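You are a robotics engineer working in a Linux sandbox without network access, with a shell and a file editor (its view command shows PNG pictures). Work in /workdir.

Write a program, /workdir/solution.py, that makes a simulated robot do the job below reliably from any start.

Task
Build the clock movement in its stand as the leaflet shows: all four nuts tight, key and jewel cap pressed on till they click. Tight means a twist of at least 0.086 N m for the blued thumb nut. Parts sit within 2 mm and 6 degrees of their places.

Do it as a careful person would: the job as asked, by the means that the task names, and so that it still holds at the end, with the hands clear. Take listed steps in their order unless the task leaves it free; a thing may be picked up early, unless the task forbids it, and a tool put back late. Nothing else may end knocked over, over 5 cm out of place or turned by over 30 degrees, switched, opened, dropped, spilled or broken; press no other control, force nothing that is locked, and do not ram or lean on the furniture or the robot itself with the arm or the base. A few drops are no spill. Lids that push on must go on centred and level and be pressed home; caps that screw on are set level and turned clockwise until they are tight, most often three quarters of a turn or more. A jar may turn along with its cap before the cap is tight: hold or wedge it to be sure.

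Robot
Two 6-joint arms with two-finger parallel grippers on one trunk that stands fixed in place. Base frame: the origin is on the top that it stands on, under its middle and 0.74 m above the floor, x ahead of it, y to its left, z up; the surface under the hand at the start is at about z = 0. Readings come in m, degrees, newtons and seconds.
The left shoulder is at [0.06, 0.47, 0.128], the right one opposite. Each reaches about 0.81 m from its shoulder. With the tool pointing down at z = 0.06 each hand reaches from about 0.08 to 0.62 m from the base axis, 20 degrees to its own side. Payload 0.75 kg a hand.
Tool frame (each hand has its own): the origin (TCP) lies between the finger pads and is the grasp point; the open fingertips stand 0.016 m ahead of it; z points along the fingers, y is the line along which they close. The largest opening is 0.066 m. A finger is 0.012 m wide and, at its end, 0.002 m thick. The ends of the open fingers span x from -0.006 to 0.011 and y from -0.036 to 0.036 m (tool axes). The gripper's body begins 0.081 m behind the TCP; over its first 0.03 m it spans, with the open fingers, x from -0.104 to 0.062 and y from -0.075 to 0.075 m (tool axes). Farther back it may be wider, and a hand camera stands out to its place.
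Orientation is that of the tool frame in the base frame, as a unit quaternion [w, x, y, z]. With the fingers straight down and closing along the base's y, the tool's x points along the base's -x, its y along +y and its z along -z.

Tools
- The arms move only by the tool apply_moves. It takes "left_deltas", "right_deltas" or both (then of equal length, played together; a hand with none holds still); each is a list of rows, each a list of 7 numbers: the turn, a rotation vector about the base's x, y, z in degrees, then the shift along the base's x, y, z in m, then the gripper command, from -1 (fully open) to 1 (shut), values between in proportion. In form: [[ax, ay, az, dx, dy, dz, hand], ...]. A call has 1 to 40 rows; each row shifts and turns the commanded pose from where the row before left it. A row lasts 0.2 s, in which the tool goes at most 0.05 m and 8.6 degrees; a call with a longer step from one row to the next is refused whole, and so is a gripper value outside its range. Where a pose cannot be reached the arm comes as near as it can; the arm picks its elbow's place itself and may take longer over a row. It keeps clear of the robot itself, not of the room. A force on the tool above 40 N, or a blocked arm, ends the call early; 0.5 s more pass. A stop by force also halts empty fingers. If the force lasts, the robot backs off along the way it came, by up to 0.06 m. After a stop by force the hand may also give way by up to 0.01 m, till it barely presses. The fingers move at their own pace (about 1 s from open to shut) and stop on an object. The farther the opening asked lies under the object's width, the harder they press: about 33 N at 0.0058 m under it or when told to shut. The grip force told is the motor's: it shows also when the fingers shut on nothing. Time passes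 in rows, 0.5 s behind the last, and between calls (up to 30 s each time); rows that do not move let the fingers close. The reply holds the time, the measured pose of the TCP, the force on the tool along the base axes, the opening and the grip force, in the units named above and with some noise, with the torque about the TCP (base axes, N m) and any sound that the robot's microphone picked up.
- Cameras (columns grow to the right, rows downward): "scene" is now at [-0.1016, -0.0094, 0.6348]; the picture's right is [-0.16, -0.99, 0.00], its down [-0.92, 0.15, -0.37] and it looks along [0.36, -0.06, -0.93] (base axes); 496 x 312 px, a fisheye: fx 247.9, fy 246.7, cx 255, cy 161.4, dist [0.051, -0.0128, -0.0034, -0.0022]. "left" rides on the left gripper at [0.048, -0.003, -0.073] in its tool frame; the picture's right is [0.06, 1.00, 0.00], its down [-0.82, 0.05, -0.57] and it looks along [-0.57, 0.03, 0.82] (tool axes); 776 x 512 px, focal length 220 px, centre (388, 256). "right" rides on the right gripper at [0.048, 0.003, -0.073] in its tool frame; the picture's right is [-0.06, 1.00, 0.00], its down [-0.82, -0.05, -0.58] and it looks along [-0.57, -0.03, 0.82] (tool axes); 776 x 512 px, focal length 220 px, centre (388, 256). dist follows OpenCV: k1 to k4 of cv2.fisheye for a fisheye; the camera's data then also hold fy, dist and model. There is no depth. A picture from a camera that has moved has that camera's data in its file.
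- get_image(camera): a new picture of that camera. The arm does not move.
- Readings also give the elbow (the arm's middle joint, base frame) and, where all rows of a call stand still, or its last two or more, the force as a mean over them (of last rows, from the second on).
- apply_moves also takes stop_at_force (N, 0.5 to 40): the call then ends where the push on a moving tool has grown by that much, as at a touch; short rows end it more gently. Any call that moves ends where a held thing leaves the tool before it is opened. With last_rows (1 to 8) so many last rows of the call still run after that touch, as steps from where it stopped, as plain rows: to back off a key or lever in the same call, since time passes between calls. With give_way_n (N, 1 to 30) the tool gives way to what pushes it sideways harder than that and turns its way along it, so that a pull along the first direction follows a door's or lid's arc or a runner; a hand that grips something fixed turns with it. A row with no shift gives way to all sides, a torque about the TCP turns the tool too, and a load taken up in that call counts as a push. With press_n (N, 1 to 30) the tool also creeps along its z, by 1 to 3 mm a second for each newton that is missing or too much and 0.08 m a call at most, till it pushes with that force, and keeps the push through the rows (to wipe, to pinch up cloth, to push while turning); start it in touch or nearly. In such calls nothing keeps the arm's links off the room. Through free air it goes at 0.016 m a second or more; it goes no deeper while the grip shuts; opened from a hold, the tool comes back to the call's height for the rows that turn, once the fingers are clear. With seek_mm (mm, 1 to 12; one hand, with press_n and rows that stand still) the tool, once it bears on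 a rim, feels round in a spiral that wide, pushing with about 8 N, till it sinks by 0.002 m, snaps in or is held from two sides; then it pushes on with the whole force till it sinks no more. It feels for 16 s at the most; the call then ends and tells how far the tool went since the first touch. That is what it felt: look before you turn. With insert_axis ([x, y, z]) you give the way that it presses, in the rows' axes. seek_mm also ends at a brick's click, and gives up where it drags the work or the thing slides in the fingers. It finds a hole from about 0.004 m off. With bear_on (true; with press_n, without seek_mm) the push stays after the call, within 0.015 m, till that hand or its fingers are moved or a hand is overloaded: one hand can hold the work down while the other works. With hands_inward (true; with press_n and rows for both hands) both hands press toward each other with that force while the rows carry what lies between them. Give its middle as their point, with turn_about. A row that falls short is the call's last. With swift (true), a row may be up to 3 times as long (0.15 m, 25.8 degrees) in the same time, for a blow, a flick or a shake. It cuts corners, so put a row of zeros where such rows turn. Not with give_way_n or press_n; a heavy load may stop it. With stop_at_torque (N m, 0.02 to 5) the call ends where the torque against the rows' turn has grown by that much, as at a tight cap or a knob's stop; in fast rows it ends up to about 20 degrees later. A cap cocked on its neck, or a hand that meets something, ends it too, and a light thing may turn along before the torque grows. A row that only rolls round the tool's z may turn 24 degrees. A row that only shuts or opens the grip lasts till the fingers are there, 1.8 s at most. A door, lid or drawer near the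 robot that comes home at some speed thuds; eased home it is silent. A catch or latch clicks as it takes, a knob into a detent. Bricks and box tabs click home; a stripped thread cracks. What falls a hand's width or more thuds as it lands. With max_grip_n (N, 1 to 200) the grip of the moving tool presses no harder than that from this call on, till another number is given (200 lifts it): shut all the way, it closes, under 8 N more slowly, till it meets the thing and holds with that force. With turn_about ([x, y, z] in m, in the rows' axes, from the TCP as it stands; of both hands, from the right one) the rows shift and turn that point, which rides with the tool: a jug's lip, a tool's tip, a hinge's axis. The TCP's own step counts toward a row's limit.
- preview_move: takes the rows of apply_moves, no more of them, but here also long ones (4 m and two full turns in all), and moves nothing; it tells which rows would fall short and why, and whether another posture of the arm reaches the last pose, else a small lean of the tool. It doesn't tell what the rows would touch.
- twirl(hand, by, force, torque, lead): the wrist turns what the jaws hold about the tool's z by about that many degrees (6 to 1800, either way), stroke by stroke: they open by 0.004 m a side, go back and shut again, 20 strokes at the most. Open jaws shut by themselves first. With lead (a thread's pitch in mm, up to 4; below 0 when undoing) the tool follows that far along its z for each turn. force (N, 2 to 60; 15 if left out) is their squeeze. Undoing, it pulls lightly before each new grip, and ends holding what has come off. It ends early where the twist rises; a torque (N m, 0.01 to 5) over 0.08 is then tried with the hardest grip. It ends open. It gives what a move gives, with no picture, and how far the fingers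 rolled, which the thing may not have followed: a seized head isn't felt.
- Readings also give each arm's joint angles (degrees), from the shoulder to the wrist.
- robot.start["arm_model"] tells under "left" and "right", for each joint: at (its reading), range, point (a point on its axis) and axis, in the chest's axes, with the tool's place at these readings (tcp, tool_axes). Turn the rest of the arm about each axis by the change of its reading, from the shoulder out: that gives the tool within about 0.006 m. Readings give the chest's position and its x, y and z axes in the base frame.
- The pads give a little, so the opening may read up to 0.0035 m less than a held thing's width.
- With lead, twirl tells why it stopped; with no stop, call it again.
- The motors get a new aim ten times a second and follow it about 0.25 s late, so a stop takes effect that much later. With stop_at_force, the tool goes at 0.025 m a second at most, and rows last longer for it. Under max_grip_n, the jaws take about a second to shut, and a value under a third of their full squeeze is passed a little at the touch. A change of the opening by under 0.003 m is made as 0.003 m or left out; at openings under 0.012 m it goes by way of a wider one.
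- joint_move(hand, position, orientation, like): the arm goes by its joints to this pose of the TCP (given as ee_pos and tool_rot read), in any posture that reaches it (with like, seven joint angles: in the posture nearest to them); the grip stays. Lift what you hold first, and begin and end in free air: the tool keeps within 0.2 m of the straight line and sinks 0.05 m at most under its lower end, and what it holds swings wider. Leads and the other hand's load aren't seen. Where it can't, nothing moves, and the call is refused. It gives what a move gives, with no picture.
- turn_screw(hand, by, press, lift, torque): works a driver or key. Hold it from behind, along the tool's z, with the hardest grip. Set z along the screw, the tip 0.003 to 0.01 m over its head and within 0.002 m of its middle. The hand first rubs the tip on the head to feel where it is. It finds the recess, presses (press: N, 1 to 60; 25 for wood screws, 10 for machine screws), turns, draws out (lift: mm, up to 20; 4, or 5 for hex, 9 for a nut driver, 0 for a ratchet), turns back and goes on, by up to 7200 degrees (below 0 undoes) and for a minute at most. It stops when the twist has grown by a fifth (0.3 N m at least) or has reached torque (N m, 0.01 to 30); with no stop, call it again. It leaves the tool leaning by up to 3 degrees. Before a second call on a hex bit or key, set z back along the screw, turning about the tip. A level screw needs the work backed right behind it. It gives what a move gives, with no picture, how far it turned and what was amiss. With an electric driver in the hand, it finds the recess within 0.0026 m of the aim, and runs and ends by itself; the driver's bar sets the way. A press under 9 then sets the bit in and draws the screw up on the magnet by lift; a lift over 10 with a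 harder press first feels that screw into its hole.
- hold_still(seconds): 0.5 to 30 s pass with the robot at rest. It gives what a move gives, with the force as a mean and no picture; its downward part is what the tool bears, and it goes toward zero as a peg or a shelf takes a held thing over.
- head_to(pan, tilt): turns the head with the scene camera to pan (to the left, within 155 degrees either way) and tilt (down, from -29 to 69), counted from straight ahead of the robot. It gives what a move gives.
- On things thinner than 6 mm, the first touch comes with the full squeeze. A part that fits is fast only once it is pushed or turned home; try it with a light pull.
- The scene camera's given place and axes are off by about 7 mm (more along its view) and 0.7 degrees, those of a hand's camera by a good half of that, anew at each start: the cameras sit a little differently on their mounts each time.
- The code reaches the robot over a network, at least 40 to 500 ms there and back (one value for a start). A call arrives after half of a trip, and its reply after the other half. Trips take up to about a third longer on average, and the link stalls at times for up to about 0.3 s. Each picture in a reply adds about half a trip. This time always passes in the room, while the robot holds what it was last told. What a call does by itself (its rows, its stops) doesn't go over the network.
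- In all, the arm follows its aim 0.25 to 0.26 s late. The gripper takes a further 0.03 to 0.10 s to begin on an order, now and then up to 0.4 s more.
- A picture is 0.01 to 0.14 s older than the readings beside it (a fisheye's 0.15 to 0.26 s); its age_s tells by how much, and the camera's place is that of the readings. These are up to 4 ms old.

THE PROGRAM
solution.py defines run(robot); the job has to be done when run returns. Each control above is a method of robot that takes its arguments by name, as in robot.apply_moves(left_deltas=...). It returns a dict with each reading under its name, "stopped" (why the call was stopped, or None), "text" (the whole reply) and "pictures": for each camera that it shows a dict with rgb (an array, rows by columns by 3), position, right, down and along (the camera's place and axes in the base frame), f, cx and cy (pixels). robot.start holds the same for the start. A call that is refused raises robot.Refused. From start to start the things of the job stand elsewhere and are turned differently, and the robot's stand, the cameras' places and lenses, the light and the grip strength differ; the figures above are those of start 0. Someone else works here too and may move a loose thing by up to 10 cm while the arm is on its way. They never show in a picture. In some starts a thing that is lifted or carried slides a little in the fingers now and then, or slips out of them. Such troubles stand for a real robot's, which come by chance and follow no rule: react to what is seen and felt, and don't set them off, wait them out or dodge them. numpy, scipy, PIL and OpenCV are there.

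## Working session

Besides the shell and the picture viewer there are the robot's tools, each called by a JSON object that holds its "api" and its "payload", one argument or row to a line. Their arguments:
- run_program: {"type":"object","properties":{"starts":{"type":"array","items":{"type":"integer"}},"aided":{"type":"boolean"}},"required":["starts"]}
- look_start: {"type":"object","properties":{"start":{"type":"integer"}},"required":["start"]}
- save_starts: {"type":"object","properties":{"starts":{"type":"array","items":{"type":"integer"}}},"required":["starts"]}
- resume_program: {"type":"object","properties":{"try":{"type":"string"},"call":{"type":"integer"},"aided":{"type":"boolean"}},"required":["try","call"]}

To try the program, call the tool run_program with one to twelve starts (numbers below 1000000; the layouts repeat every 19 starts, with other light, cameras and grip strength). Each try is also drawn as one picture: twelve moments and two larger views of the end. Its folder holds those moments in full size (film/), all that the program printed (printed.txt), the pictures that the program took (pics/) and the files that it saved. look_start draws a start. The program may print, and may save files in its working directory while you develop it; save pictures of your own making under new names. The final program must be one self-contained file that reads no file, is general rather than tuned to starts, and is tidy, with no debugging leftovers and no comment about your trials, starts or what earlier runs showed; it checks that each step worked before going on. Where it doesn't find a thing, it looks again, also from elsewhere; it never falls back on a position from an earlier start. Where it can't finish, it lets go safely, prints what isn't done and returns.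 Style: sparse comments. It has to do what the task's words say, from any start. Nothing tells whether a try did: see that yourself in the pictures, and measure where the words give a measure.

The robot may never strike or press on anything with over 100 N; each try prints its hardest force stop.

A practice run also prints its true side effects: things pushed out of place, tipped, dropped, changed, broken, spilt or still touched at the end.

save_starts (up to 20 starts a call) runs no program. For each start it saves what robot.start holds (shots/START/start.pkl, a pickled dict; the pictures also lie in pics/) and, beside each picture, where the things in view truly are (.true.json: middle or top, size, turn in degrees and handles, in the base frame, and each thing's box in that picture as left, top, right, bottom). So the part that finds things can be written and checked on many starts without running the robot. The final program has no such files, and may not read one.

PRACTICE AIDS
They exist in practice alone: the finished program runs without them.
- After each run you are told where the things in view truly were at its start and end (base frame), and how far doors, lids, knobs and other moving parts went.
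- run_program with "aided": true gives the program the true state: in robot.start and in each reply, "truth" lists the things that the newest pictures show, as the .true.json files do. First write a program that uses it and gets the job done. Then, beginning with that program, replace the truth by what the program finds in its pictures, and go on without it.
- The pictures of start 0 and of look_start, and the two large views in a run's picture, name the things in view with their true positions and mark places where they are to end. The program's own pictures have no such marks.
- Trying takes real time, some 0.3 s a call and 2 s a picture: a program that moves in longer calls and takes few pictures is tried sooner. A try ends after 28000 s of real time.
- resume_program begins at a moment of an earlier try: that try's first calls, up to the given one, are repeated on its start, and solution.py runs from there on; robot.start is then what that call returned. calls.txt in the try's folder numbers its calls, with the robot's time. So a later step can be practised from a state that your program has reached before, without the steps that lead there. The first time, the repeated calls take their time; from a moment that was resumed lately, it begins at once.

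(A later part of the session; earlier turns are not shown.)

```bash
cd /workdir; cat src/k_job.py
```

```text
SQUAT = 21


class Job(Hands):
    """The assembly, step by step, with a check after each."""

    def __init__(self, robot):
        super().__init__(robot)
        self.todo = [(kind, seat) for kind in ORDER for seat in kind.seats]
        self.surveys, self.failed = 0, []
        self.arm, self.part = self.arms[0], None

    def build(self):
        self.find_all(self.calibrate())
        while self.todo:
            kind, seat = self.todo[0]
            self.install(kind, seat)
            self.works = np.vstack([self.works, kind.cloud + seat[:3]])
            self.built = self.built.joined(kind.shape, seat[:3], 0.5 * (kind in (*BRIDGES, NUT)))
            self.todo.pop(0)

    def find_all(self, views=()):
        self.survey([kind for kind, _ in self.todo], self.surveys, views)
        self.surveys += 1

    def install(self, kind, seat):
        self.failed, self.sounds = [], ""
        placed, lost = False, None
        for _ in range(12):
            try:
                if not placed:
                    self.ensure_known(kind, lost)
                    lost = None
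                    placed = self.bring(kind, seat)
                if placed and self.secure(kind, seat):
                    return
            except Mishap as mishap:
                print(f"Trying again: {mishap}.")
                placed, lost = self.recover(kind, seat, placed)
        raise Unfinished(f"the {kind.name} could not be fitted")

    def ensure_known(self, kind, lost):
        """Looks for a lost part where it was last, and for a missing one all over the bench."""
        if lost is not None:
            self.search([kind], lost)
        for _ in range(3):
            if any(part.kind is kind for part in self.parts):
                return
            self.find_all()
        if not any(part.kind is kind for part in self.parts):
            raise Unfinished(f"the {kind.name} was not found")

    def bring(self, kind, seat):
        """Puts a part on its pin and returns True, or only moves it to where it is better to get at."""
        part, plan, direct = self.choose(kind, seat)
        note(kind.name, 'at', part.middle.round(), 'tilt', round(part.tilt), plan.arm.name, plan.grasp.yaw, plan.grasp.pitch, 'cost', round(plan.cost, 1), 'direct' if direct else ('RELAY', plan.goal[:3, 3].round(), round(angle_between(plan.goal[:3, 2], UP))))
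        self.part, self.arm = part, plan.arm
        self.failed.append((plan.arm, plan.grasp.pitch))
        hold = self.pick(part, plan)
        if direct:
            self.put_on(hold, seat)
            return True
        self.set_down(hold, plan.goal)
        self.failed.pop()
        return False

    def options(self, part, room, pitches=PITCHES):
        source = Site(part.squared(), room, 60, part.cloud())
        grips = part.kind.grips + UNDERSIDE_GRIPS.get(part.kind, []) * (pitches is UNDERHAND)
        return [(arm, grasp, (take[0] + 3 * self.failed.count((arm, grasp.pitch)), *take[1:]))
                for arm, grasp, take in takes(self.arms, part.kind, source, grips, pitches)]

    def seat_site(self, kind, seat, room):
        return Site(shifted(self.seat_pose(seat), UP * 2 * bool(kind.crown)), room, 70)

    def direct(self, part, seat, room):
        """The best plan straight to the seat; a squat part is only brought there with the hand near upright."""
        pitches = [pitch for pitch in PITCHES if -40 < pitch < 50 or part.kind.height > SQUAT]
        return plans(self.options(part, room, pitches), self.seat_site(part.kind, seat, room), part.kind.spins)[:1]

    def choose(self, kind, seat):
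        """The part and plan for this seat; the plan may lead to a stop on the way."""
        parts = sorted((part for part in self.parts if part.kind is kind), key=lambda part: part.tilt)
        for ground in (self.ground, self.layout.bare()):
            rooms = {part: Room(self.heights(part, ground)) for part in parts}
            direct = [(part, plan) for part in parts for plan in self.direct(part, seat, rooms[part])]
            if direct:
                return *min(direct, key=lambda pair: pair[1].cost), True
            for part, room in rooms.items():
                options = self.options(part, room) + self.options(part, room, UNDERHAND)
                plan = self.relay(part, seat, options, room) or self.righting(part, options, room)
                if plan:
                    return part, plan, False
        raise Unfinished(f"the {kind.name} cannot be got at")

    def free_spots(self, part, near):
        """Places on the bare mat with room for a part and the fingers, the handiest first."""
        room = cv2.distanceTransform(np.uint8(self.heights(part) < 1), cv2.DIST_L2, 5)
        spots = lattice(330, 20) + [self.plate[0, 3] - 40, self.plate[1, 3] / 2, 0]
        spots = spots[spots[:, 0] > 90]
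        space = room[cells(spots)] - part.kind.radius
        cost = np.linalg.norm((spots - near)[:, :2], axis=1) + 8 * np.maximum(55 - space, 0)
        chosen = []
        for spot in spots[np.argsort(cost)][space[np.argsort(cost)] > 18]:
            if all(norm(spot - other) > 50 for other in chosen):
                chosen.append(spot)
        return chosen[:8]

    def stops(self, kind, options, spot, room):
        """The best plan for each attitude in which a part can be left lying on a spot."""
        for way in [np.eye(3)] + resting_ways(kind)[:int(kind.height > SQUAT)]:
            tilt = angle_between(way[:, 2], UP)
            for yaw in range(0, 360, 30) if kind.period or tilt > 5 else [0]:
                where = laid(kind, rot_z(yaw) @ way, spot, 0)
                for plan in plans(options, Site(where, room, 60), kind.spins if kind.period or tilt < 5 else (0, 180))[:1]:
                    plan.cost += tilt / 20
                    yield plan

    def relay(self, part, seat, options, room):
        """A plan that leaves the part on a spot from which it can go to its seat."""
        found = []
        for spot in self.free_spots(part, np.array([self.plate[0, 3] - 60, 0, 0])) if options else []:
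            for first in sorted(self.stops(part.kind, options, spot, room), key=lambda plan: plan.cost)[:12]:
                for second in self.direct(Part(part.kind, first.goal), seat, room):
                    found.append((first.cost + second.cost, len(found), first))
            if len(found) > 5:
                break
        return min(found)[2] if found else None

    def righting(self, part, options, room):
        for spot in self.free_spots(part, np.array([self.plate[0, 3] - 60, part.middle[1] / 2, 0]))[:4]:
            for plan in righting_plans(options, part.kind, room, spot)[:1]:
                return plan
        return None

    def examine(self, kind, seat):
        """Like inspect, from other sides too if need be."""
        state = self.inspect(self.arm, kind, seat)
        for swivel in (0, 50, -50):
            if state is None:
                state = self.inspect(self.face_plate(self.seat_pose(seat)[:3, 3], swivel), kind, seat)
        return state

    def face_plate(self, point, swivel):
        above = self.headroom()
        for arm in sorted(self.arms, key=lambda arm: arm.side * point[1]):
            tool = self.viewpoint(arm, point, 150, swivel, above)
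            if tool is not None:
                self.park(self.other(arm))
                self.travel(arm, tool)
                self.arm = arm
                break
        return self.arm

    def secure(self, kind, seat):
        """Checks the part on its pin and does what it still needs; True once it is home."""
        tight = False
        for _ in range(5):
            state = self.examine(kind, seat)
            if state is None:
                raise Mishap(f"the {kind.name} is not on its pin")
            height, askew = state
            if kind is NUT and not (tight and height < 1.2):
                self.arm, tight = self.tighten(seat, height)
            elif kind.crown and not self.clicked:
                self.arm = self.press(kind, seat, height)
            elif height > 1.8 or abs(askew) > 2.5:
                self.adjust(kind, seat, height, askew)
            else:
                return True
        if height < 2 and abs(askew) < 5.5 and (tight or kind is not NUT):
            return True
        raise Unfinished(f"the {kind.name} does not go home")

    def adjust(self, kind, seat, height, askew):
        """Takes hold of a part on its pin again, turns it true and works it down."""
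        part, room = Part(kind, self.seat_pose(seat) @ pose(rot_z(askew), UP * height)), Room(self.heights())
        found = plans(self.options(part, room), self.seat_site(kind, seat, room), [0])
        if not found:
            raise Unfinished(f"the {kind.name} cannot be set right")
        plan = found[0]
        plan.source, self.arm = part.squared(), plan.arm
        hold = self.take_hold(part, plan, seat)
        arm, descent, turned = plan.arm, Descent(plan.arm), plan.arm.tool
        pivot = part.pose[:3, 3]
        for angle in (-askew,) if height < 1.8 else (5, -5, -askew):
            turned_to = pose(rot_z(angle), pivot - rot_z(angle) @ pivot) @ turned
            for _ in range(3):
                descent.step(gap(turned_to, arm.tool), 0.6 * height * (arm.force[2] < 15), 0.8)
        note('   adjust', round(height, 1), round(askew, 1), gap(arm.tool, turned).round(1))
        self.let_go(hold)

    def recover(self, kind, seat, placed):
        """Frees the hand and takes stock: whether the part is on its pin, and else where it was lost."""
        arm, hold, part = self.arm, self.hold, self.part
        if hold and arm.width > hold.plan.grasp.width - 4.5 and not placed:
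            arm.lift(40)
            self.put_aside(hold)
            lost = None
        else:
            self.hold = None
            arm.set_opening(min(arm.width + 14, 66))
            arm.lift(55)
            arm.set_opening(66)
            lost = part.middle
            if part in self.parts:
                self.parts.remove(part)
        if lost is None or inside_stand(self.plate, lost, 40):
            self.calibration.commit(3)
            if self.learn_from(self.look(self.face_plate(self.plate[:3, 3], 0))) is None:
                self.calibration.commit(40)
                self.find_plate(self.arm)
                self.calibration.commit()
            if lost is not None and self.examine(kind, seat):
                return True, None
        return False, lost

    def put_aside(self, hold):
        room, options = Room(self.heights()), [(hold.arm, hold.plan.grasp, (0, 0))]
        for spot in self.free_spots(hold.part, hold.arm.tool[:3, 3]):
            found = list(self.stops(hold.kind, options, spot, room)) or righting_plans(options, hold.kind, room, spot)
            if found:
                hold.plan = min(found, key=lambda plan: plan.cost)
                return self.set_down(hold, hold.plan.goal)
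        raise Unfinished("there is no free place")

    def withdraw(self):
        """Leaves nothing in the fingers and takes the hands away."""
        if self.hold and self.hold.arm.width > self.hold.plan.grasp.width - 4.5:
            with contextlib.suppress(Mishap, Unfinished):
                self.put_aside(self.hold)
        for arm in self.arms:
            arm.set_opening(min(arm.width + 14, 66))
            self.park(arm)


def inside_stand(plate, point, margin):
    return (np.abs(apply(inverse(plate), point)[:2]) < np.array([88, 50]) + margin).all()


def run(robot):
    job = Job(robot)
    try:
        job.build()
        print("The movement is built.")
    except (Unfinished, Mishap, robot.Refused) as problem:
        print(f"Stopped: {problem}. Not done: {', '.join(kind.name for kind, _ in job.todo)}.")
    job.withdraw()
```

```bash
cd /workdir; cat src/a_geom.py src/b_vision.py src/c_arm.py
```

```text
import contextlib
import copy
import functools
import itertools

import cv2
import numpy as np
from scipy.optimize import linear_sum_assignment
from scipy.spatial import ConvexHull
from scipy.spatial.transform import Rotation

UP = np.array([0.0, 0.0, 1.0])
DOWN = np.diag([-1.0, 1.0, -1.0])


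def unit(v):
    v = np.asarray(v, float)
    return v / np.maximum(np.linalg.norm(v, axis=-1, keepdims=True), 1e-12)


def norm(v):
    return float(np.linalg.norm(v))


def wrap(angle, period=360.0):
    return (angle + period / 2) % period - period / 2


def turn(degrees):
    return cv2.Rodrigues(np.radians(np.asarray(degrees, float)))[0]


def turn_of(matrix):
    return Rotation.from_matrix(matrix[:3, :3]).as_rotvec(degrees=True)


def rot_x(a):
    c, s = np.cos(np.radians(a)), np.sin(np.radians(a))
    return np.array([[1, 0, 0], [0, c, -s], [0, s, c]])


def rot_y(a):
    c, s = np.cos(np.radians(a)), np.sin(np.radians(a))
    return np.array([[c, 0, s], [0, 1, 0], [-s, 0, c]])


def rot_z(a):
    c, s = np.cos(np.radians(a)), np.sin(np.radians(a))
    return np.array([[c, -s, 0], [s, c, 0], [0, 0, 1]])


def pose(rotation=None, position=(0, 0, 0)):
    t = np.eye(4)
    if rotation is not None:
        t[:3, :3] = rotation
    t[:3, 3] = position
    return t


def inverse(t):
    return pose(t[:3, :3].T, -t[:3, :3].T @ t[:3, 3])


def apply(t, points):
    return np.asarray(points, float) @ t[:3, :3].T + t[:3, 3]


def nudged(t, step):
    """Turns a pose about its own origin by step[:3] (degrees) and shifts it by step[3:]."""
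    return pose(turn(step[:3]) @ t[:3, :3], t[:3, 3] + step[3:])


def shifted(t, offset):
    return pose(t[:3, :3], t[:3, 3] + offset)


def gap(a, b):
    """The step that nudges pose b onto pose a."""
    return np.r_[turn_of(a[:3, :3] @ b[:3, :3].T), a[:3, 3] - b[:3, 3]]


def heading(v):
    return float(np.degrees(np.arctan2(v[1], v[0])))


def angle_between(a, b):
    return float(np.degrees(np.arccos(np.clip(unit(a) @ unit(b), -1, 1))))


def swing(a, b):
    """The smallest rotation that takes direction a to direction b."""
    return turn(unit(np.cross(a, b)) * angle_between(a, b))


def both_halves(axes):
    """Applies a rotation to both halves of a step."""
    return np.kron(np.eye(2), axes[:3, :3])


def lever(arm):
    """Carries a step over to a point that lies arm away."""
    carry = np.eye(6)
    carry[3:, :3] = np.radians(np.cross(np.eye(3), arm)).T
    return carry
COLOUR_MIX = np.float32([[0.35, 0.45, 0.2], [0.8, -0.8, 0], [0.35, 0.35, -0.7]])


class Shape:
    """Edge samples and occluding solids of a rigid thing, in mm."""

    def __init__(self, spacing=1.2):
        self.spacing = spacing
        self.rows = np.zeros((0, 16))
        self.solids = np.zeros((0, 7))

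    def _add(self, points, tangent, outward, side=0, radius=0, sign=0, weight=1, face=(0, 0, 0)):
        n = len(points)
        columns = [points, np.broadcast_to(tangent, (n, 3)), np.broadcast_to(outward, (n, 3))]
        columns += [np.broadcast_to(v, (n,))[:, None] for v in (side, radius, sign, weight)]
        self.rows = np.vstack([self.rows, np.hstack(columns + [np.broadcast_to(face, (n, 3))])])
        return self

    def ring(self, radius, z, at=(0, 0), arc=(0, 360), upright=False, **kind):
        n = max(3, int(np.radians(arc[1] - arc[0]) * max(radius, 2.5) / self.spacing + 0.37))
        a = np.radians(arc[0] + (arc[1] - arc[0]) * (np.arange(n) + 0.5) / n)
        out = np.c_[np.cos(a), np.sin(a), 0 * a]
        points, tangent = out * radius + [at[0], at[1], z], np.cross(UP, out)
        order = [0, 2, 1] if upright else [0, 1, 2]
        return self._add(points[:, order], tangent[:, order], out[:, order], **kind)

    def line(self, a, b, outward, **kind):
        a, b = np.array(a, float), np.array(b, float)
        n = max(1, int(norm(b - a) / self.spacing + 0.37))
        points = a + (b - a) * ((np.arange(n) + 0.5) / n)[:, None]
        return self._add(points, unit(b - a), np.array(outward, float), **kind)

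    def wall(self, radius, z0, z1, at=(0, 0), **kind):
        for side in (-1, 1):
            self.line((*at, z0), (*at, z1), UP, side=side, radius=radius, **kind)
        return self

    def solid(self, radius, z0, z1, at=(0, 0), bore=-1, upright=False):
        self.solids = np.vstack([self.solids, [*at, radius, bore, z0, z1, upright]])
        return self

    def joined(self, other, offset, weight=0.0):
        both = Shape(self.spacing)
        rows, solids = other.rows.copy(), other.solids.copy()
        rows[:, :3] += offset
        rows[:, 12] *= weight
        for s in solids:
            x, y, z = np.array(offset)[[0, 2, 1]] if s[6] else offset
            s[[0, 1, 4, 5]] += x, y, z, z
        both.rows = np.vstack([self.rows, rows]) if weight else self.rows
        both.solids = np.vstack([self.solids, solids])
        return both

    def cloud(self):
        """Points all over the solids' surfaces, about a millimetre apart."""
        parts = []
        for x, y, radius, _, z0, z1, upright in self.solids:
            n = int(2 * np.pi * radius) + 1
            rim = np.c_[np.cos(np.arange(n) * 2 * np.pi / n), np.sin(np.arange(n) * 2 * np.pi / n), np.zeros(n)] * radius
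            layers = [lattice(radius, 1.0) + UP * z for z in (z0, z1)] + [rim + UP * z for z in np.linspace(z0, z1, int(z1 - z0) + 2)]
            parts.append((np.vstack(layers) + [x, y, 0])[:, [0, 2, 1] if upright else [0, 1, 2]])
        return np.vstack(parts)

    def hides(self, points, eye, margin=-0.08):
        hidden = np.zeros(len(points), bool)
        for upright, order in ((0, [0, 1, 2]), (1, [0, 2, 1])):
            s = self.solids[self.solids[:, 6] == upright]
            if not len(s):
                continue
            p = points[:, order]
            d = eye[order] - p
            dz = np.where(np.abs(d[:, 2:]) < 1e-6, 1e-6, d[:, 2:])
            t0, t1 = (s[:, 4] - margin - p[:, 2:]) / dz, (s[:, 5] + margin - p[:, 2:]) / dz
            lo, hi = np.clip(np.minimum(t0, t1), 0, 1), np.clip(np.maximum(t0, t1), 0, 1)
            x, y = p[:, :1] - s[:, 0], p[:, 1:2] - s[:, 1]
            dx, dy = d[:, :1], d[:, 1:2]
            t = np.clip(-(x * dx + y * dy) / (dx * dx + dy * dy + 1e-9), lo, hi)
            near, first, last = (np.hypot(x + k * dx, y + k * dy) for k in (t, lo, hi))
            hidden |= ((hi > lo) & (near < s[:, 2] + margin) & (np.maximum(first, last) > s[:, 3] - margin)).any(1)
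        return hidden

    def seen_from(self, eye):
        """Sample points and their outward directions, with silhouettes placed for this eye."""
        points, outward = self.rows[:, :3].copy(), self.rows[:, 6:9].copy()
        wall = self.rows[:, 9] != 0
        d = eye[:2] - points[wall, :2]
        radius = self.rows[wall, 10]
        spread = np.arccos(np.minimum(radius / np.maximum(np.hypot(*d.T), 1e-6), 1))
        a = np.arctan2(d[:, 1], d[:, 0]) + self.rows[wall, 9] * spread
        outward[wall] = np.c_[np.cos(a), np.sin(a), 0 * a]
        points[wall] += outward[wall] * radius[:, None]
        return points, outward


def sample(image, uv):
    flat = uv.reshape(uv.shape[0], -1, 2).astype(np.float32)
    values = cv2.remap(image, flat, None, cv2.INTER_LINEAR, borderMode=cv2.BORDER_REPLICATE)
    return values.reshape(uv.shape[:-1] + image.shape[2:])


@functools.lru_cache(14)
def gradients(view):
    colour = cv2.GaussianBlur(cv2.transform(view.rgb.astype(np.float32), COLOUR_MIX), (0, 0), 0.6)
    return [cv2.Scharr(colour, -1, k, 1 - k).astype(np.int16) for k in (1, 0)]


class View:
    """A hand camera's picture."""

    def __init__(self, picture):
        self.rgb = picture["rgb"][:400].copy()
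        self.f = picture["f"]
        self.centre = np.array([picture["cx"], picture["cy"]]) - 0.5
        self.size = np.array(self.rgb.shape[1::-1])
        axes = np.c_[picture["right"], picture["down"], picture["along"]]
        self.read = pose(Rotation.from_matrix(axes).as_matrix(), np.array(picture["position"]) * 1000)
        self.pose = self.read
        self.blocked = np.zeros(self.rgb.shape[:2], np.uint8)
        self.level = cv2.blur(cv2.transform(self.rgb, COLOUR_MIX[:1]), (7, 7))

    def mask_fingers(self, lens, width):
        for side in (-1, 1):
            corners = np.array(FINGER_OUTLINE) * [1, side, 1] + [0, side * width / 2, 0]
            uv = self.pixels(apply(inverse(lens), corners))
            below = [[uv[-1, 0], 2000], [uv[0, 0], 2000]]
            cv2.fillPoly(self.blocked, [np.vstack([uv, below]).round().astype(np.int32)], 1)
        self.blocked = cv2.dilate(self.blocked, np.ones((5, 5)))

    def altered(self, where, blocked):
        other = copy.copy(self)
        other.pose, other.blocked = where, blocked
        other.__dict__.pop("edge_maps", None)
        return other

    def without(self, points):
        """The same view with whatever these points cover left out."""
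        cover = np.zeros_like(self.blocked)
        cv2.fillConvexPoly(cover, cv2.convexHull(self.project(points).clip(-2000, 2000).astype(np.int32)), 1)
        return self.altered(self.pose, self.blocked | cv2.dilate(cover, np.ones((7, 7))))

    def edge_maps(self):
        """Edge clarity for eight directions of the normal, widened by a pixel or two."""
        dx, dy = (slope.astype(np.float32) / 32 for slope in gradients(self))
        ones = np.ones((1, 3), np.float32)
        xx, xy, yy = (cv2.GaussianBlur(cv2.transform(p, ones), (3, 3), 0.6) for p in (dx * dx, dx * dy, dy * dy))
        half, maps = (1.5 + np.float32(0.035) * self.level) ** 2, []
        for a in np.arange(8) * np.pi / 8:
            c, s = float(np.cos(a)), float(np.sin(a))
            across = np.maximum(c * c * xx + 2 * c * s * xy + s * s * yy, 0)
            net = np.maximum(np.sqrt(across) - 1.5 * np.sqrt(np.maximum(xx + yy - across, 0)), 0) ** 2
            clarity = (255 * net / (net + half)).astype(np.uint8) * (1 - self.blocked)
            maps.append(cv2.GaussianBlur(clarity, (0, 0), 0.8))
        return np.array(maps)

    def pixels(self, in_camera):
        return in_camera[..., :2] / np.maximum(in_camera[..., 2:], 1.0) * self.f + self.centre

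    def project(self, points):
        return self.pixels(apply(inverse(self.pose), points))

    def rays(self, uv):
        flat = (np.asarray(uv, float) - self.centre) / self.f
        return np.concatenate([flat, np.ones_like(flat[..., :1])], -1) @ self.pose[:3, :3].T

    def on_level(self, uv, z):
        ray = self.rays(uv)
        return self.pose[:3, 3] + ray * ((z - self.pose[2, 3]) / np.minimum(ray[..., 2:], -1e-3))

    def on_mat(self):
        return self.on_level(np.dstack(np.meshgrid(*map(np.arange, self.size))), 0)

    def clear(self, uv):
        inside = np.all((uv > 2) & (uv < self.size - 3), -1)
        at = np.clip(uv + 0.5, 0, self.size - 1).astype(int)
        return inside & (self.blocked[at[..., 1], at[..., 0]] == 0)

    def outline(self, shape, where, eye=None):
        """The visible edge samples: index, point in the camera's frame, pixel and outward pixel normal."""
        to_camera = inverse(self.pose if eye is None else eye) @ where
        origin = inverse(to_camera)[:3, 3]
        points, outward = shape.seen_from(origin)
        seen = apply(to_camera, points)
        uv = self.pixels(seen)
        along = self.pixels(apply(to_camera, points + 0.1 * shape.rows[:, 3:6])) - uv
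        away = self.pixels(apply(to_camera, points + 0.1 * outward)) - uv
        normal = unit(along[:, ::-1] * [1, -1])
        normal *= np.where((normal * away).sum(1) < 0, -1, 1)[:, None]
        length = np.linalg.norm(along, axis=1) * 10 * seen[:, 2] / self.f
        facing = (shape.rows[:, 13:] * (origin - points)).sum(1) >= 0
        keep = np.flatnonzero(self.clear(uv) & facing & (seen[:, 2] > 15) & (length > 0.15))
        keep = keep[~shape.hides(points[keep], origin)]
        weight = shape.rows[keep, 12] * np.minimum(length[keep], 1)
        return keep, seen[keep], uv[keep], normal[keep], weight

    def strength(self, uv, normal, sign):
        """How clearly an edge with this normal runs through each pixel, from 0 to 1, and its raw slope."""
        tangent = normal[..., ::-1] * [1, -1]
        gx, gy = (sum(sample(slope, uv + k * tangent) for k in (-1, 0, 1)) / 96 for slope in gradients(self))
        across = gx * normal[..., :1] + gy * normal[..., 1:]
        slope = np.linalg.norm(across, axis=-1)
        askew = np.linalg.norm(gx * tangent[..., :1] + gy * tangent[..., 1:], axis=-1)
        net = np.maximum(slope - askew, 0) * np.where(sign * across[..., 0] > 0, 0.15, 1)
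        half = 1.5 + 0.035 * sample(self.level, uv)
        return net ** 2 / (net ** 2 + half ** 2), slope

    def nearest_edges(self, uv, normal, sign, reach):
        steps = np.arange(-np.ceil(reach) - 1, np.ceil(reach) + 1.1, 0.5)
        line = uv[:, None] + steps[:, None] * normal[:, None]
        clarity, slope = self.strength(line, normal[:, None], sign[:, None])
        left, mid, right = slope[:, :-4], slope[:, 2:-2], slope[:, 4:]
        peak = (mid >= slope[:, 1:-3]) & (mid > slope[:, 3:-1]) & self.clear(line[:, 2:-2])
        offset = steps[2:-2] + np.clip(0.5 * (left - right) / np.minimum(left - 2 * mid + right, -1e-3), -0.5, 0.5)
        merit = peak * clarity[:, 2:-2] * mid ** 0.5 * np.exp(-(offset / reach) ** 2 * 1.5)
        at = np.arange(len(uv)), merit.argmax(1)
        return offset[at], (peak * clarity[:, 2:-2])[at]


class Fit:
    def __init__(self, where, info, score, seen):
        self.pose, self.info, self.score, self.seen = where, info, score, seen


def fit(shape, views, where, prior=None, centre=None, reaches=(5, 3.5, 2.5, 2, 1.5, 1.5)):
    """Moves a shape's pose onto the edges in the views; prior is an information matrix about centre."""
    centre = where if centre is None else centre
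    prior = np.eye(6) * 1e-4 if prior is None else prior
    info, score, seen = prior, 0.0, 0.0
    for reach in reaches:
        slopes, offsets, weights, counts = [], [], [], []
        for view in views:
            keep, points, uv, normal, weight = view.outline(shape, where)
            if not len(keep):
                continue
            offset, clarity = view.nearest_edges(uv, normal, shape.rows[keep, 11], reach)
            depth = points[:, 2:]
            pull = np.c_[normal, -(normal * points[:, :2]).sum(1, keepdims=True) / depth] * view.f / depth
            pull = pull @ view.pose[:3, :3].T
            arm = apply(view.pose, points) - where[:3, 3]
            slopes.append(np.c_[np.radians(np.cross(arm, pull)), pull])
            offsets.append(offset)
            weights.append(weight * clarity)
            counts.append(weight)
        if not slopes:
            return Fit(where, prior, 0.0, 0.0)
        slopes, offsets, weights, counts = map(np.concatenate, (slopes, offsets, weights, counts))
        drift, step, scale = gap(where, centre), np.zeros(6), 0.35 * reach
        for _ in range(4):
            w = weights / (1 + ((offsets - slopes @ step) / scale) ** 2) / (scale + 0.3) ** 2
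            info = slopes.T @ (slopes * w[:, None]) + prior
            step = np.linalg.solve(info, slopes.T @ (w * offsets) - prior @ drift)
        where = nudged(where, step)
        seen = counts.sum() / shape.rows[:, 12].sum()
        score = (weights * np.exp(-((offsets - slopes @ step) / 1.0) ** 2)).sum() / counts.sum()
    return Fit(where, info, score, seen)


def scan(shape, views, where, offsets):
    """A quick edge score of the shape shifted by each of the offsets."""
    total, count = np.zeros(len(offsets)), 1e-6
    for view in views:
        _, _, uv, normal, weight = view.outline(shape, where)
        if weight.sum() < 0.15 * shape.rows[:, 12].sum():
            continue
        uv, normal, weight = (values[::len(uv) // 150 + 1] for values in (uv, normal, weight))
        moved = view.project(where[:3, 3] + offsets) - view.project(where[:3, 3])
        u, v = ((np.int32(uv[:, k] * 8 + 4) + np.int32(moved[:, k, None] * 8)) >> 3 for k in (0, 1))
        direction = np.int32(np.round(np.arctan2(normal[:, 1], normal[:, 0]) * 8 / np.pi)) % 8
        rows, columns = view.blocked.shape
        at = (direction * rows + v.clip(0, rows - 1)) * columns + u.clip(0, columns - 1)
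        total += view.edge_maps.take(at) @ np.float32(weight / 255)
        count += weight.sum()
    return total / count


def lattice(radius, step):
    k = np.arange(-(radius // step), radius // step + 1) * step
    points = np.array([(x, y, 0) for x in k for y in k], float)
    return points[np.hypot(points[:, 0], points[:, 1]) <= radius]


def spread(turns, shifts, axes=np.eye(3)):
    """The information matrix of independent errors (degrees, mm) along the given axes."""
    info = np.zeros((6, 6))
    info[:3, :3] = axes @ np.diag(1 / (np.ones(3) * turns) ** 2) @ axes.T
    info[3:, 3:] = axes @ np.diag(1 / (np.ones(3) * shifts) ** 2) @ axes.T
    return info
JOINT_LOW = np.array([-170, -100, 8, -170, 8, -170])
JOINT_HIGH = np.array([170, 66, 172, 170, 122, 170])
LENS = {side: pose(Rotation.from_matrix([[-0.06 * side, -0.8163, -0.5745], [0.9982, -0.049 * side, -0.0344 * side],
                                         [0, -0.5755, 0.8178]]).as_matrix(), (47.8, 2.87 * side, -73.1))
        for side in (1, -1)}


def shoulder(side):
    return np.array([60.0, -470.0 * side, 128.0])


def chain(side, q):
    """The tool's pose for six joint angles, with each joint's axis and a point on it."""
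    top = shoulder(side)
    base = rot_z(side * q[0])
    upper = base @ rot_y(q[1])
    elbow = top + upper @ [60, 0, 300]
    fore = upper @ rot_y(q[2] - 90)
    wrist = elbow + fore[:, 0] * 300
    rolled = fore @ rot_x(side * q[3])
    hand = rolled @ rot_y(q[4]) @ rot_x(side * q[5])
    axes = np.array([side * UP, base[:, 1], base[:, 1], side * fore[:, 0], rolled[:, 1], side * hand[:, 0]])
    tool = pose(np.c_[-hand[:, 2], hand[:, 1], hand[:, 0]], wrist + 200 * hand[:, 0])
    return tool, axes, np.array([top, top, elbow, wrist, wrist, wrist])


def forward(side, q):
    return chain(side, q)[0]


def joints_for(side, tool, longest=598.0):
    """Joint angles that reach a tool pose with the elbow up, or None."""
    x, y, z = tool[:3, 3] - 200 * tool[:3, 2] - shoulder(side)
    out, upper = np.hypot(x, y), np.hypot(60, 300)
    span = np.hypot(out, z)
    if not 190 < span < longest:
        return None
    rise = np.arctan2(z, out) + np.arccos((upper ** 2 + span ** 2 - 300 ** 2) / (2 * upper * span))
    dip = np.degrees(np.arctan2(upper * np.sin(rise) - z, out - upper * np.cos(rise)))
    swivel, lean = heading((x, y)), np.degrees(np.arctan2(300, 60) - rise)
    hand = (rot_z(swivel) @ rot_y(dip)).T @ np.c_[tool[:3, 2], tool[:3, 1], -tool[:3, 0]]
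    q = np.array([side * swivel, lean, dip + 90 - lean, side * heading((-hand[2, 0], hand[1, 0])),
                  np.degrees(np.arccos(np.clip(hand[0, 0], -1, 1))), side * heading((hand[0, 2], hand[0, 1]))])
    return q if np.all((q > JOINT_LOW) & (q < JOINT_HIGH)) else None


def hand_axes(yaw, pitch=0.0, roll=0.0):
    """Tool axes with the fingers leaning by pitch toward the heading yaw and the camera behind them."""
    return rot_z(yaw) @ rot_y(-pitch) @ rot_x(roll) @ DOWN


class Arm:
    """One arm, moved and read in calibrated coordinates (mm, degrees)."""

    def __init__(self, robot, name, on_reply):
        self.robot, self.name, self.on_reply = robot, name, on_reply
        self.side = 1 if name == "right" else -1
        self.errors = np.zeros(12)
        self.grip, self.bias, self.looks = -1.0, np.zeros(3), 0
        self.take(robot.start)
        self.axis = -UP

    def take(self, reply):
        w, x, y, z = reply[self.name + "_tool_rot"]
        self.read = pose(Rotation.from_quat([x, y, z, w]).as_matrix(), np.array(reply[self.name + "_ee_pos"]) * 1000)
        self.q = np.delete(reply[self.name + "_joint angles"], 2).astype(float)
        self.width = reply[self.name + "_width"] * 1000
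        self.force = np.array(reply[self.name + "_force"])
        self.torque = np.array(reply[self.name + "_torque"])
        self.stopped, self.text = reply.get("stopped"), reply.get("text", "")

    def correction(self, q):
        return forward(self.side, q + self.errors[:6]) @ inverse(forward(self.side, q))

    @property
    def mount_error(self):
        return pose(turn(self.errors[6:9]), self.errors[9:])

    @property
    def lens(self):
        return LENS[self.side] @ self.mount_error

    @property
    def tool(self):
        return self.correction(self.q) @ shifted(self.read, self.bias)

    def place(self, view):
        view.pose = self.correction(view.q) @ view.read @ self.mount_error
        return view

    def as_read(self, target):
        q = joints_for(self.side, target, 605)
        return shifted(inverse(self.correction(self.q if q is None else q - self.errors[:6])) @ target, -self.bias)

    def call(self, control, **arguments):
        self.on_reply(getattr(self.robot, control)(**arguments))

    def rows(self, steps, **options):
        for first in range(0, len(steps), 40):
            rows = [[*map(float, s[:3]), *(float(v) / 1000 for v in s[3:]), self.grip] for s in steps[first:first + 40]]
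            self.call("apply_moves", **{self.name + "_deltas": rows}, **options)
            for step in steps[first:first + 40]:
                self.axis = turn(step[:3]) @ self.axis
            if self.stopped or angle_between(self.axis, self.read[:3, 2]) > 6:
                self.axis = self.read[:3, 2]
            if self.stopped:
                return False
        return True

    def steps_through(self, targets, speed=30.0, turning=8.0):
        steps, last = [], self.read
        for target in map(self.as_read, targets):
            step = gap(target, last)
            n = int(max(norm(step[:3]) / turning, norm(step[3:]) / speed)) + 1
            steps += [step / n] * n
            last = target
        return steps

    def line(self, *targets, speed=30.0, rest=0, **options):
        return self.rows(self.steps_through(targets, speed) + [np.zeros(6)] * rest, **options)

    def go(self, *targets, speed=30.0, within=7.0):
        """Follows the targets and makes up for the slack that the joints have on the way."""
        free = self.line(*targets, speed=speed)
        for _ in range(2):
            if free and norm(gap(targets[-1], self.tool)[3:]) > within:
                free = self.line(targets[-1], speed=min(speed, 10))
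        return free and norm(gap(targets[-1], self.tool)[3:]) < 25

    def lift(self, height, speed=8.0):
        return self.go(self.raised(self.tool, self.tool[2, 3] + height), speed=speed, within=max(height / 3, 4))

    def arc(self, begin, end):
        """Poses along a joint-space path that sinks no lower than its lower end."""
        first, last = (joints_for(self.side, tool, 605) for tool in (begin, end))
        if last is None:
            return [end]
        first = self.q + self.errors[:6] if first is None else first
        n, floor = int(np.abs(last - first).max() / 4) + 1, min(begin[2, 3], end[2, 3])
        path = [forward(self.side, first + (last - first) * (k + 1) / n) for k in range(n)]
        return [self.raised(tool, floor) for tool in path]

    def raised(self, tool, level):
        """The pose lifted to at least this level, leaning outward as far as the reach demands."""
        if tool[2, 3] >= level:
            return tool
        hinge = unit(np.cross(tool[:3, 3] - shoulder(self.side), UP))
        for lean in range(0, 45, 3):
            lifted = nudged(tool, np.r_[hinge * lean, 0, 0, level - tool[2, 3]])
            if joints_for(self.side, lifted, 588) is not None:
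                return lifted
        return shifted(tool, UP * (level - tool[2, 3]))

    def roll(self, angle, pace=22.0, **options):
        """Turns about the commanded tool axis, so that only the last joint moves."""
        n = int(abs(angle) / pace) + 1
        return self.rows([np.r_[self.axis * angle / n, 0, 0, 0]] * n, **options)

    def true_axis(self, angles):
        """Rolls through these joint angles and learns the commanded axis from the tool's wobble."""
        seen = []
        for angle in angles:
            self.roll(self.side * (angle - self.q[5]))
            seen.append(self.read[:3, :3])
        terms = np.vstack([np.c_[np.eye(2), axes[:2, :2]] for axes in seen])
        wobble = np.linalg.lstsq(terms, np.concatenate([axes[:2, 2] for axes in seen]), rcond=None)[0][2:]
        self.axis = unit(self.axis + seen[-1][:, :2] @ wobble)

    def centre(self, point, aside=0.7, level=1.6):
        for _ in range(10):
            miss = point - self.tool[:3, 3]
            if norm(miss[:2]) < aside and abs(miss[2]) < level:
                break
            self.rows([np.r_[0, 0, 0, miss * [0.6, 0.6, 0.9]], np.zeros(6)])

    def set_opening(self, width, **options):
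        self.grip = float(np.clip(1 - width / 33, -1, 1))
        self.rows([np.zeros(6)], **options)

    def look(self):
        view = View(self.robot.get_image(camera=self.name)["pictures"][self.name])
        return self.adopt(view)

    def adopt(self, view):
        view.arm, view.q, view.width = self, self.q, self.width
        view.mask_fingers(self.lens, self.width)
        self.looks += 1
        told = (view.read @ inverse(LENS[self.side]))[:3, 3] - self.read[:3, 3]
        self.bias = self.bias + (told - self.bias) / min(self.looks, 4)
        return self.place(view)
```

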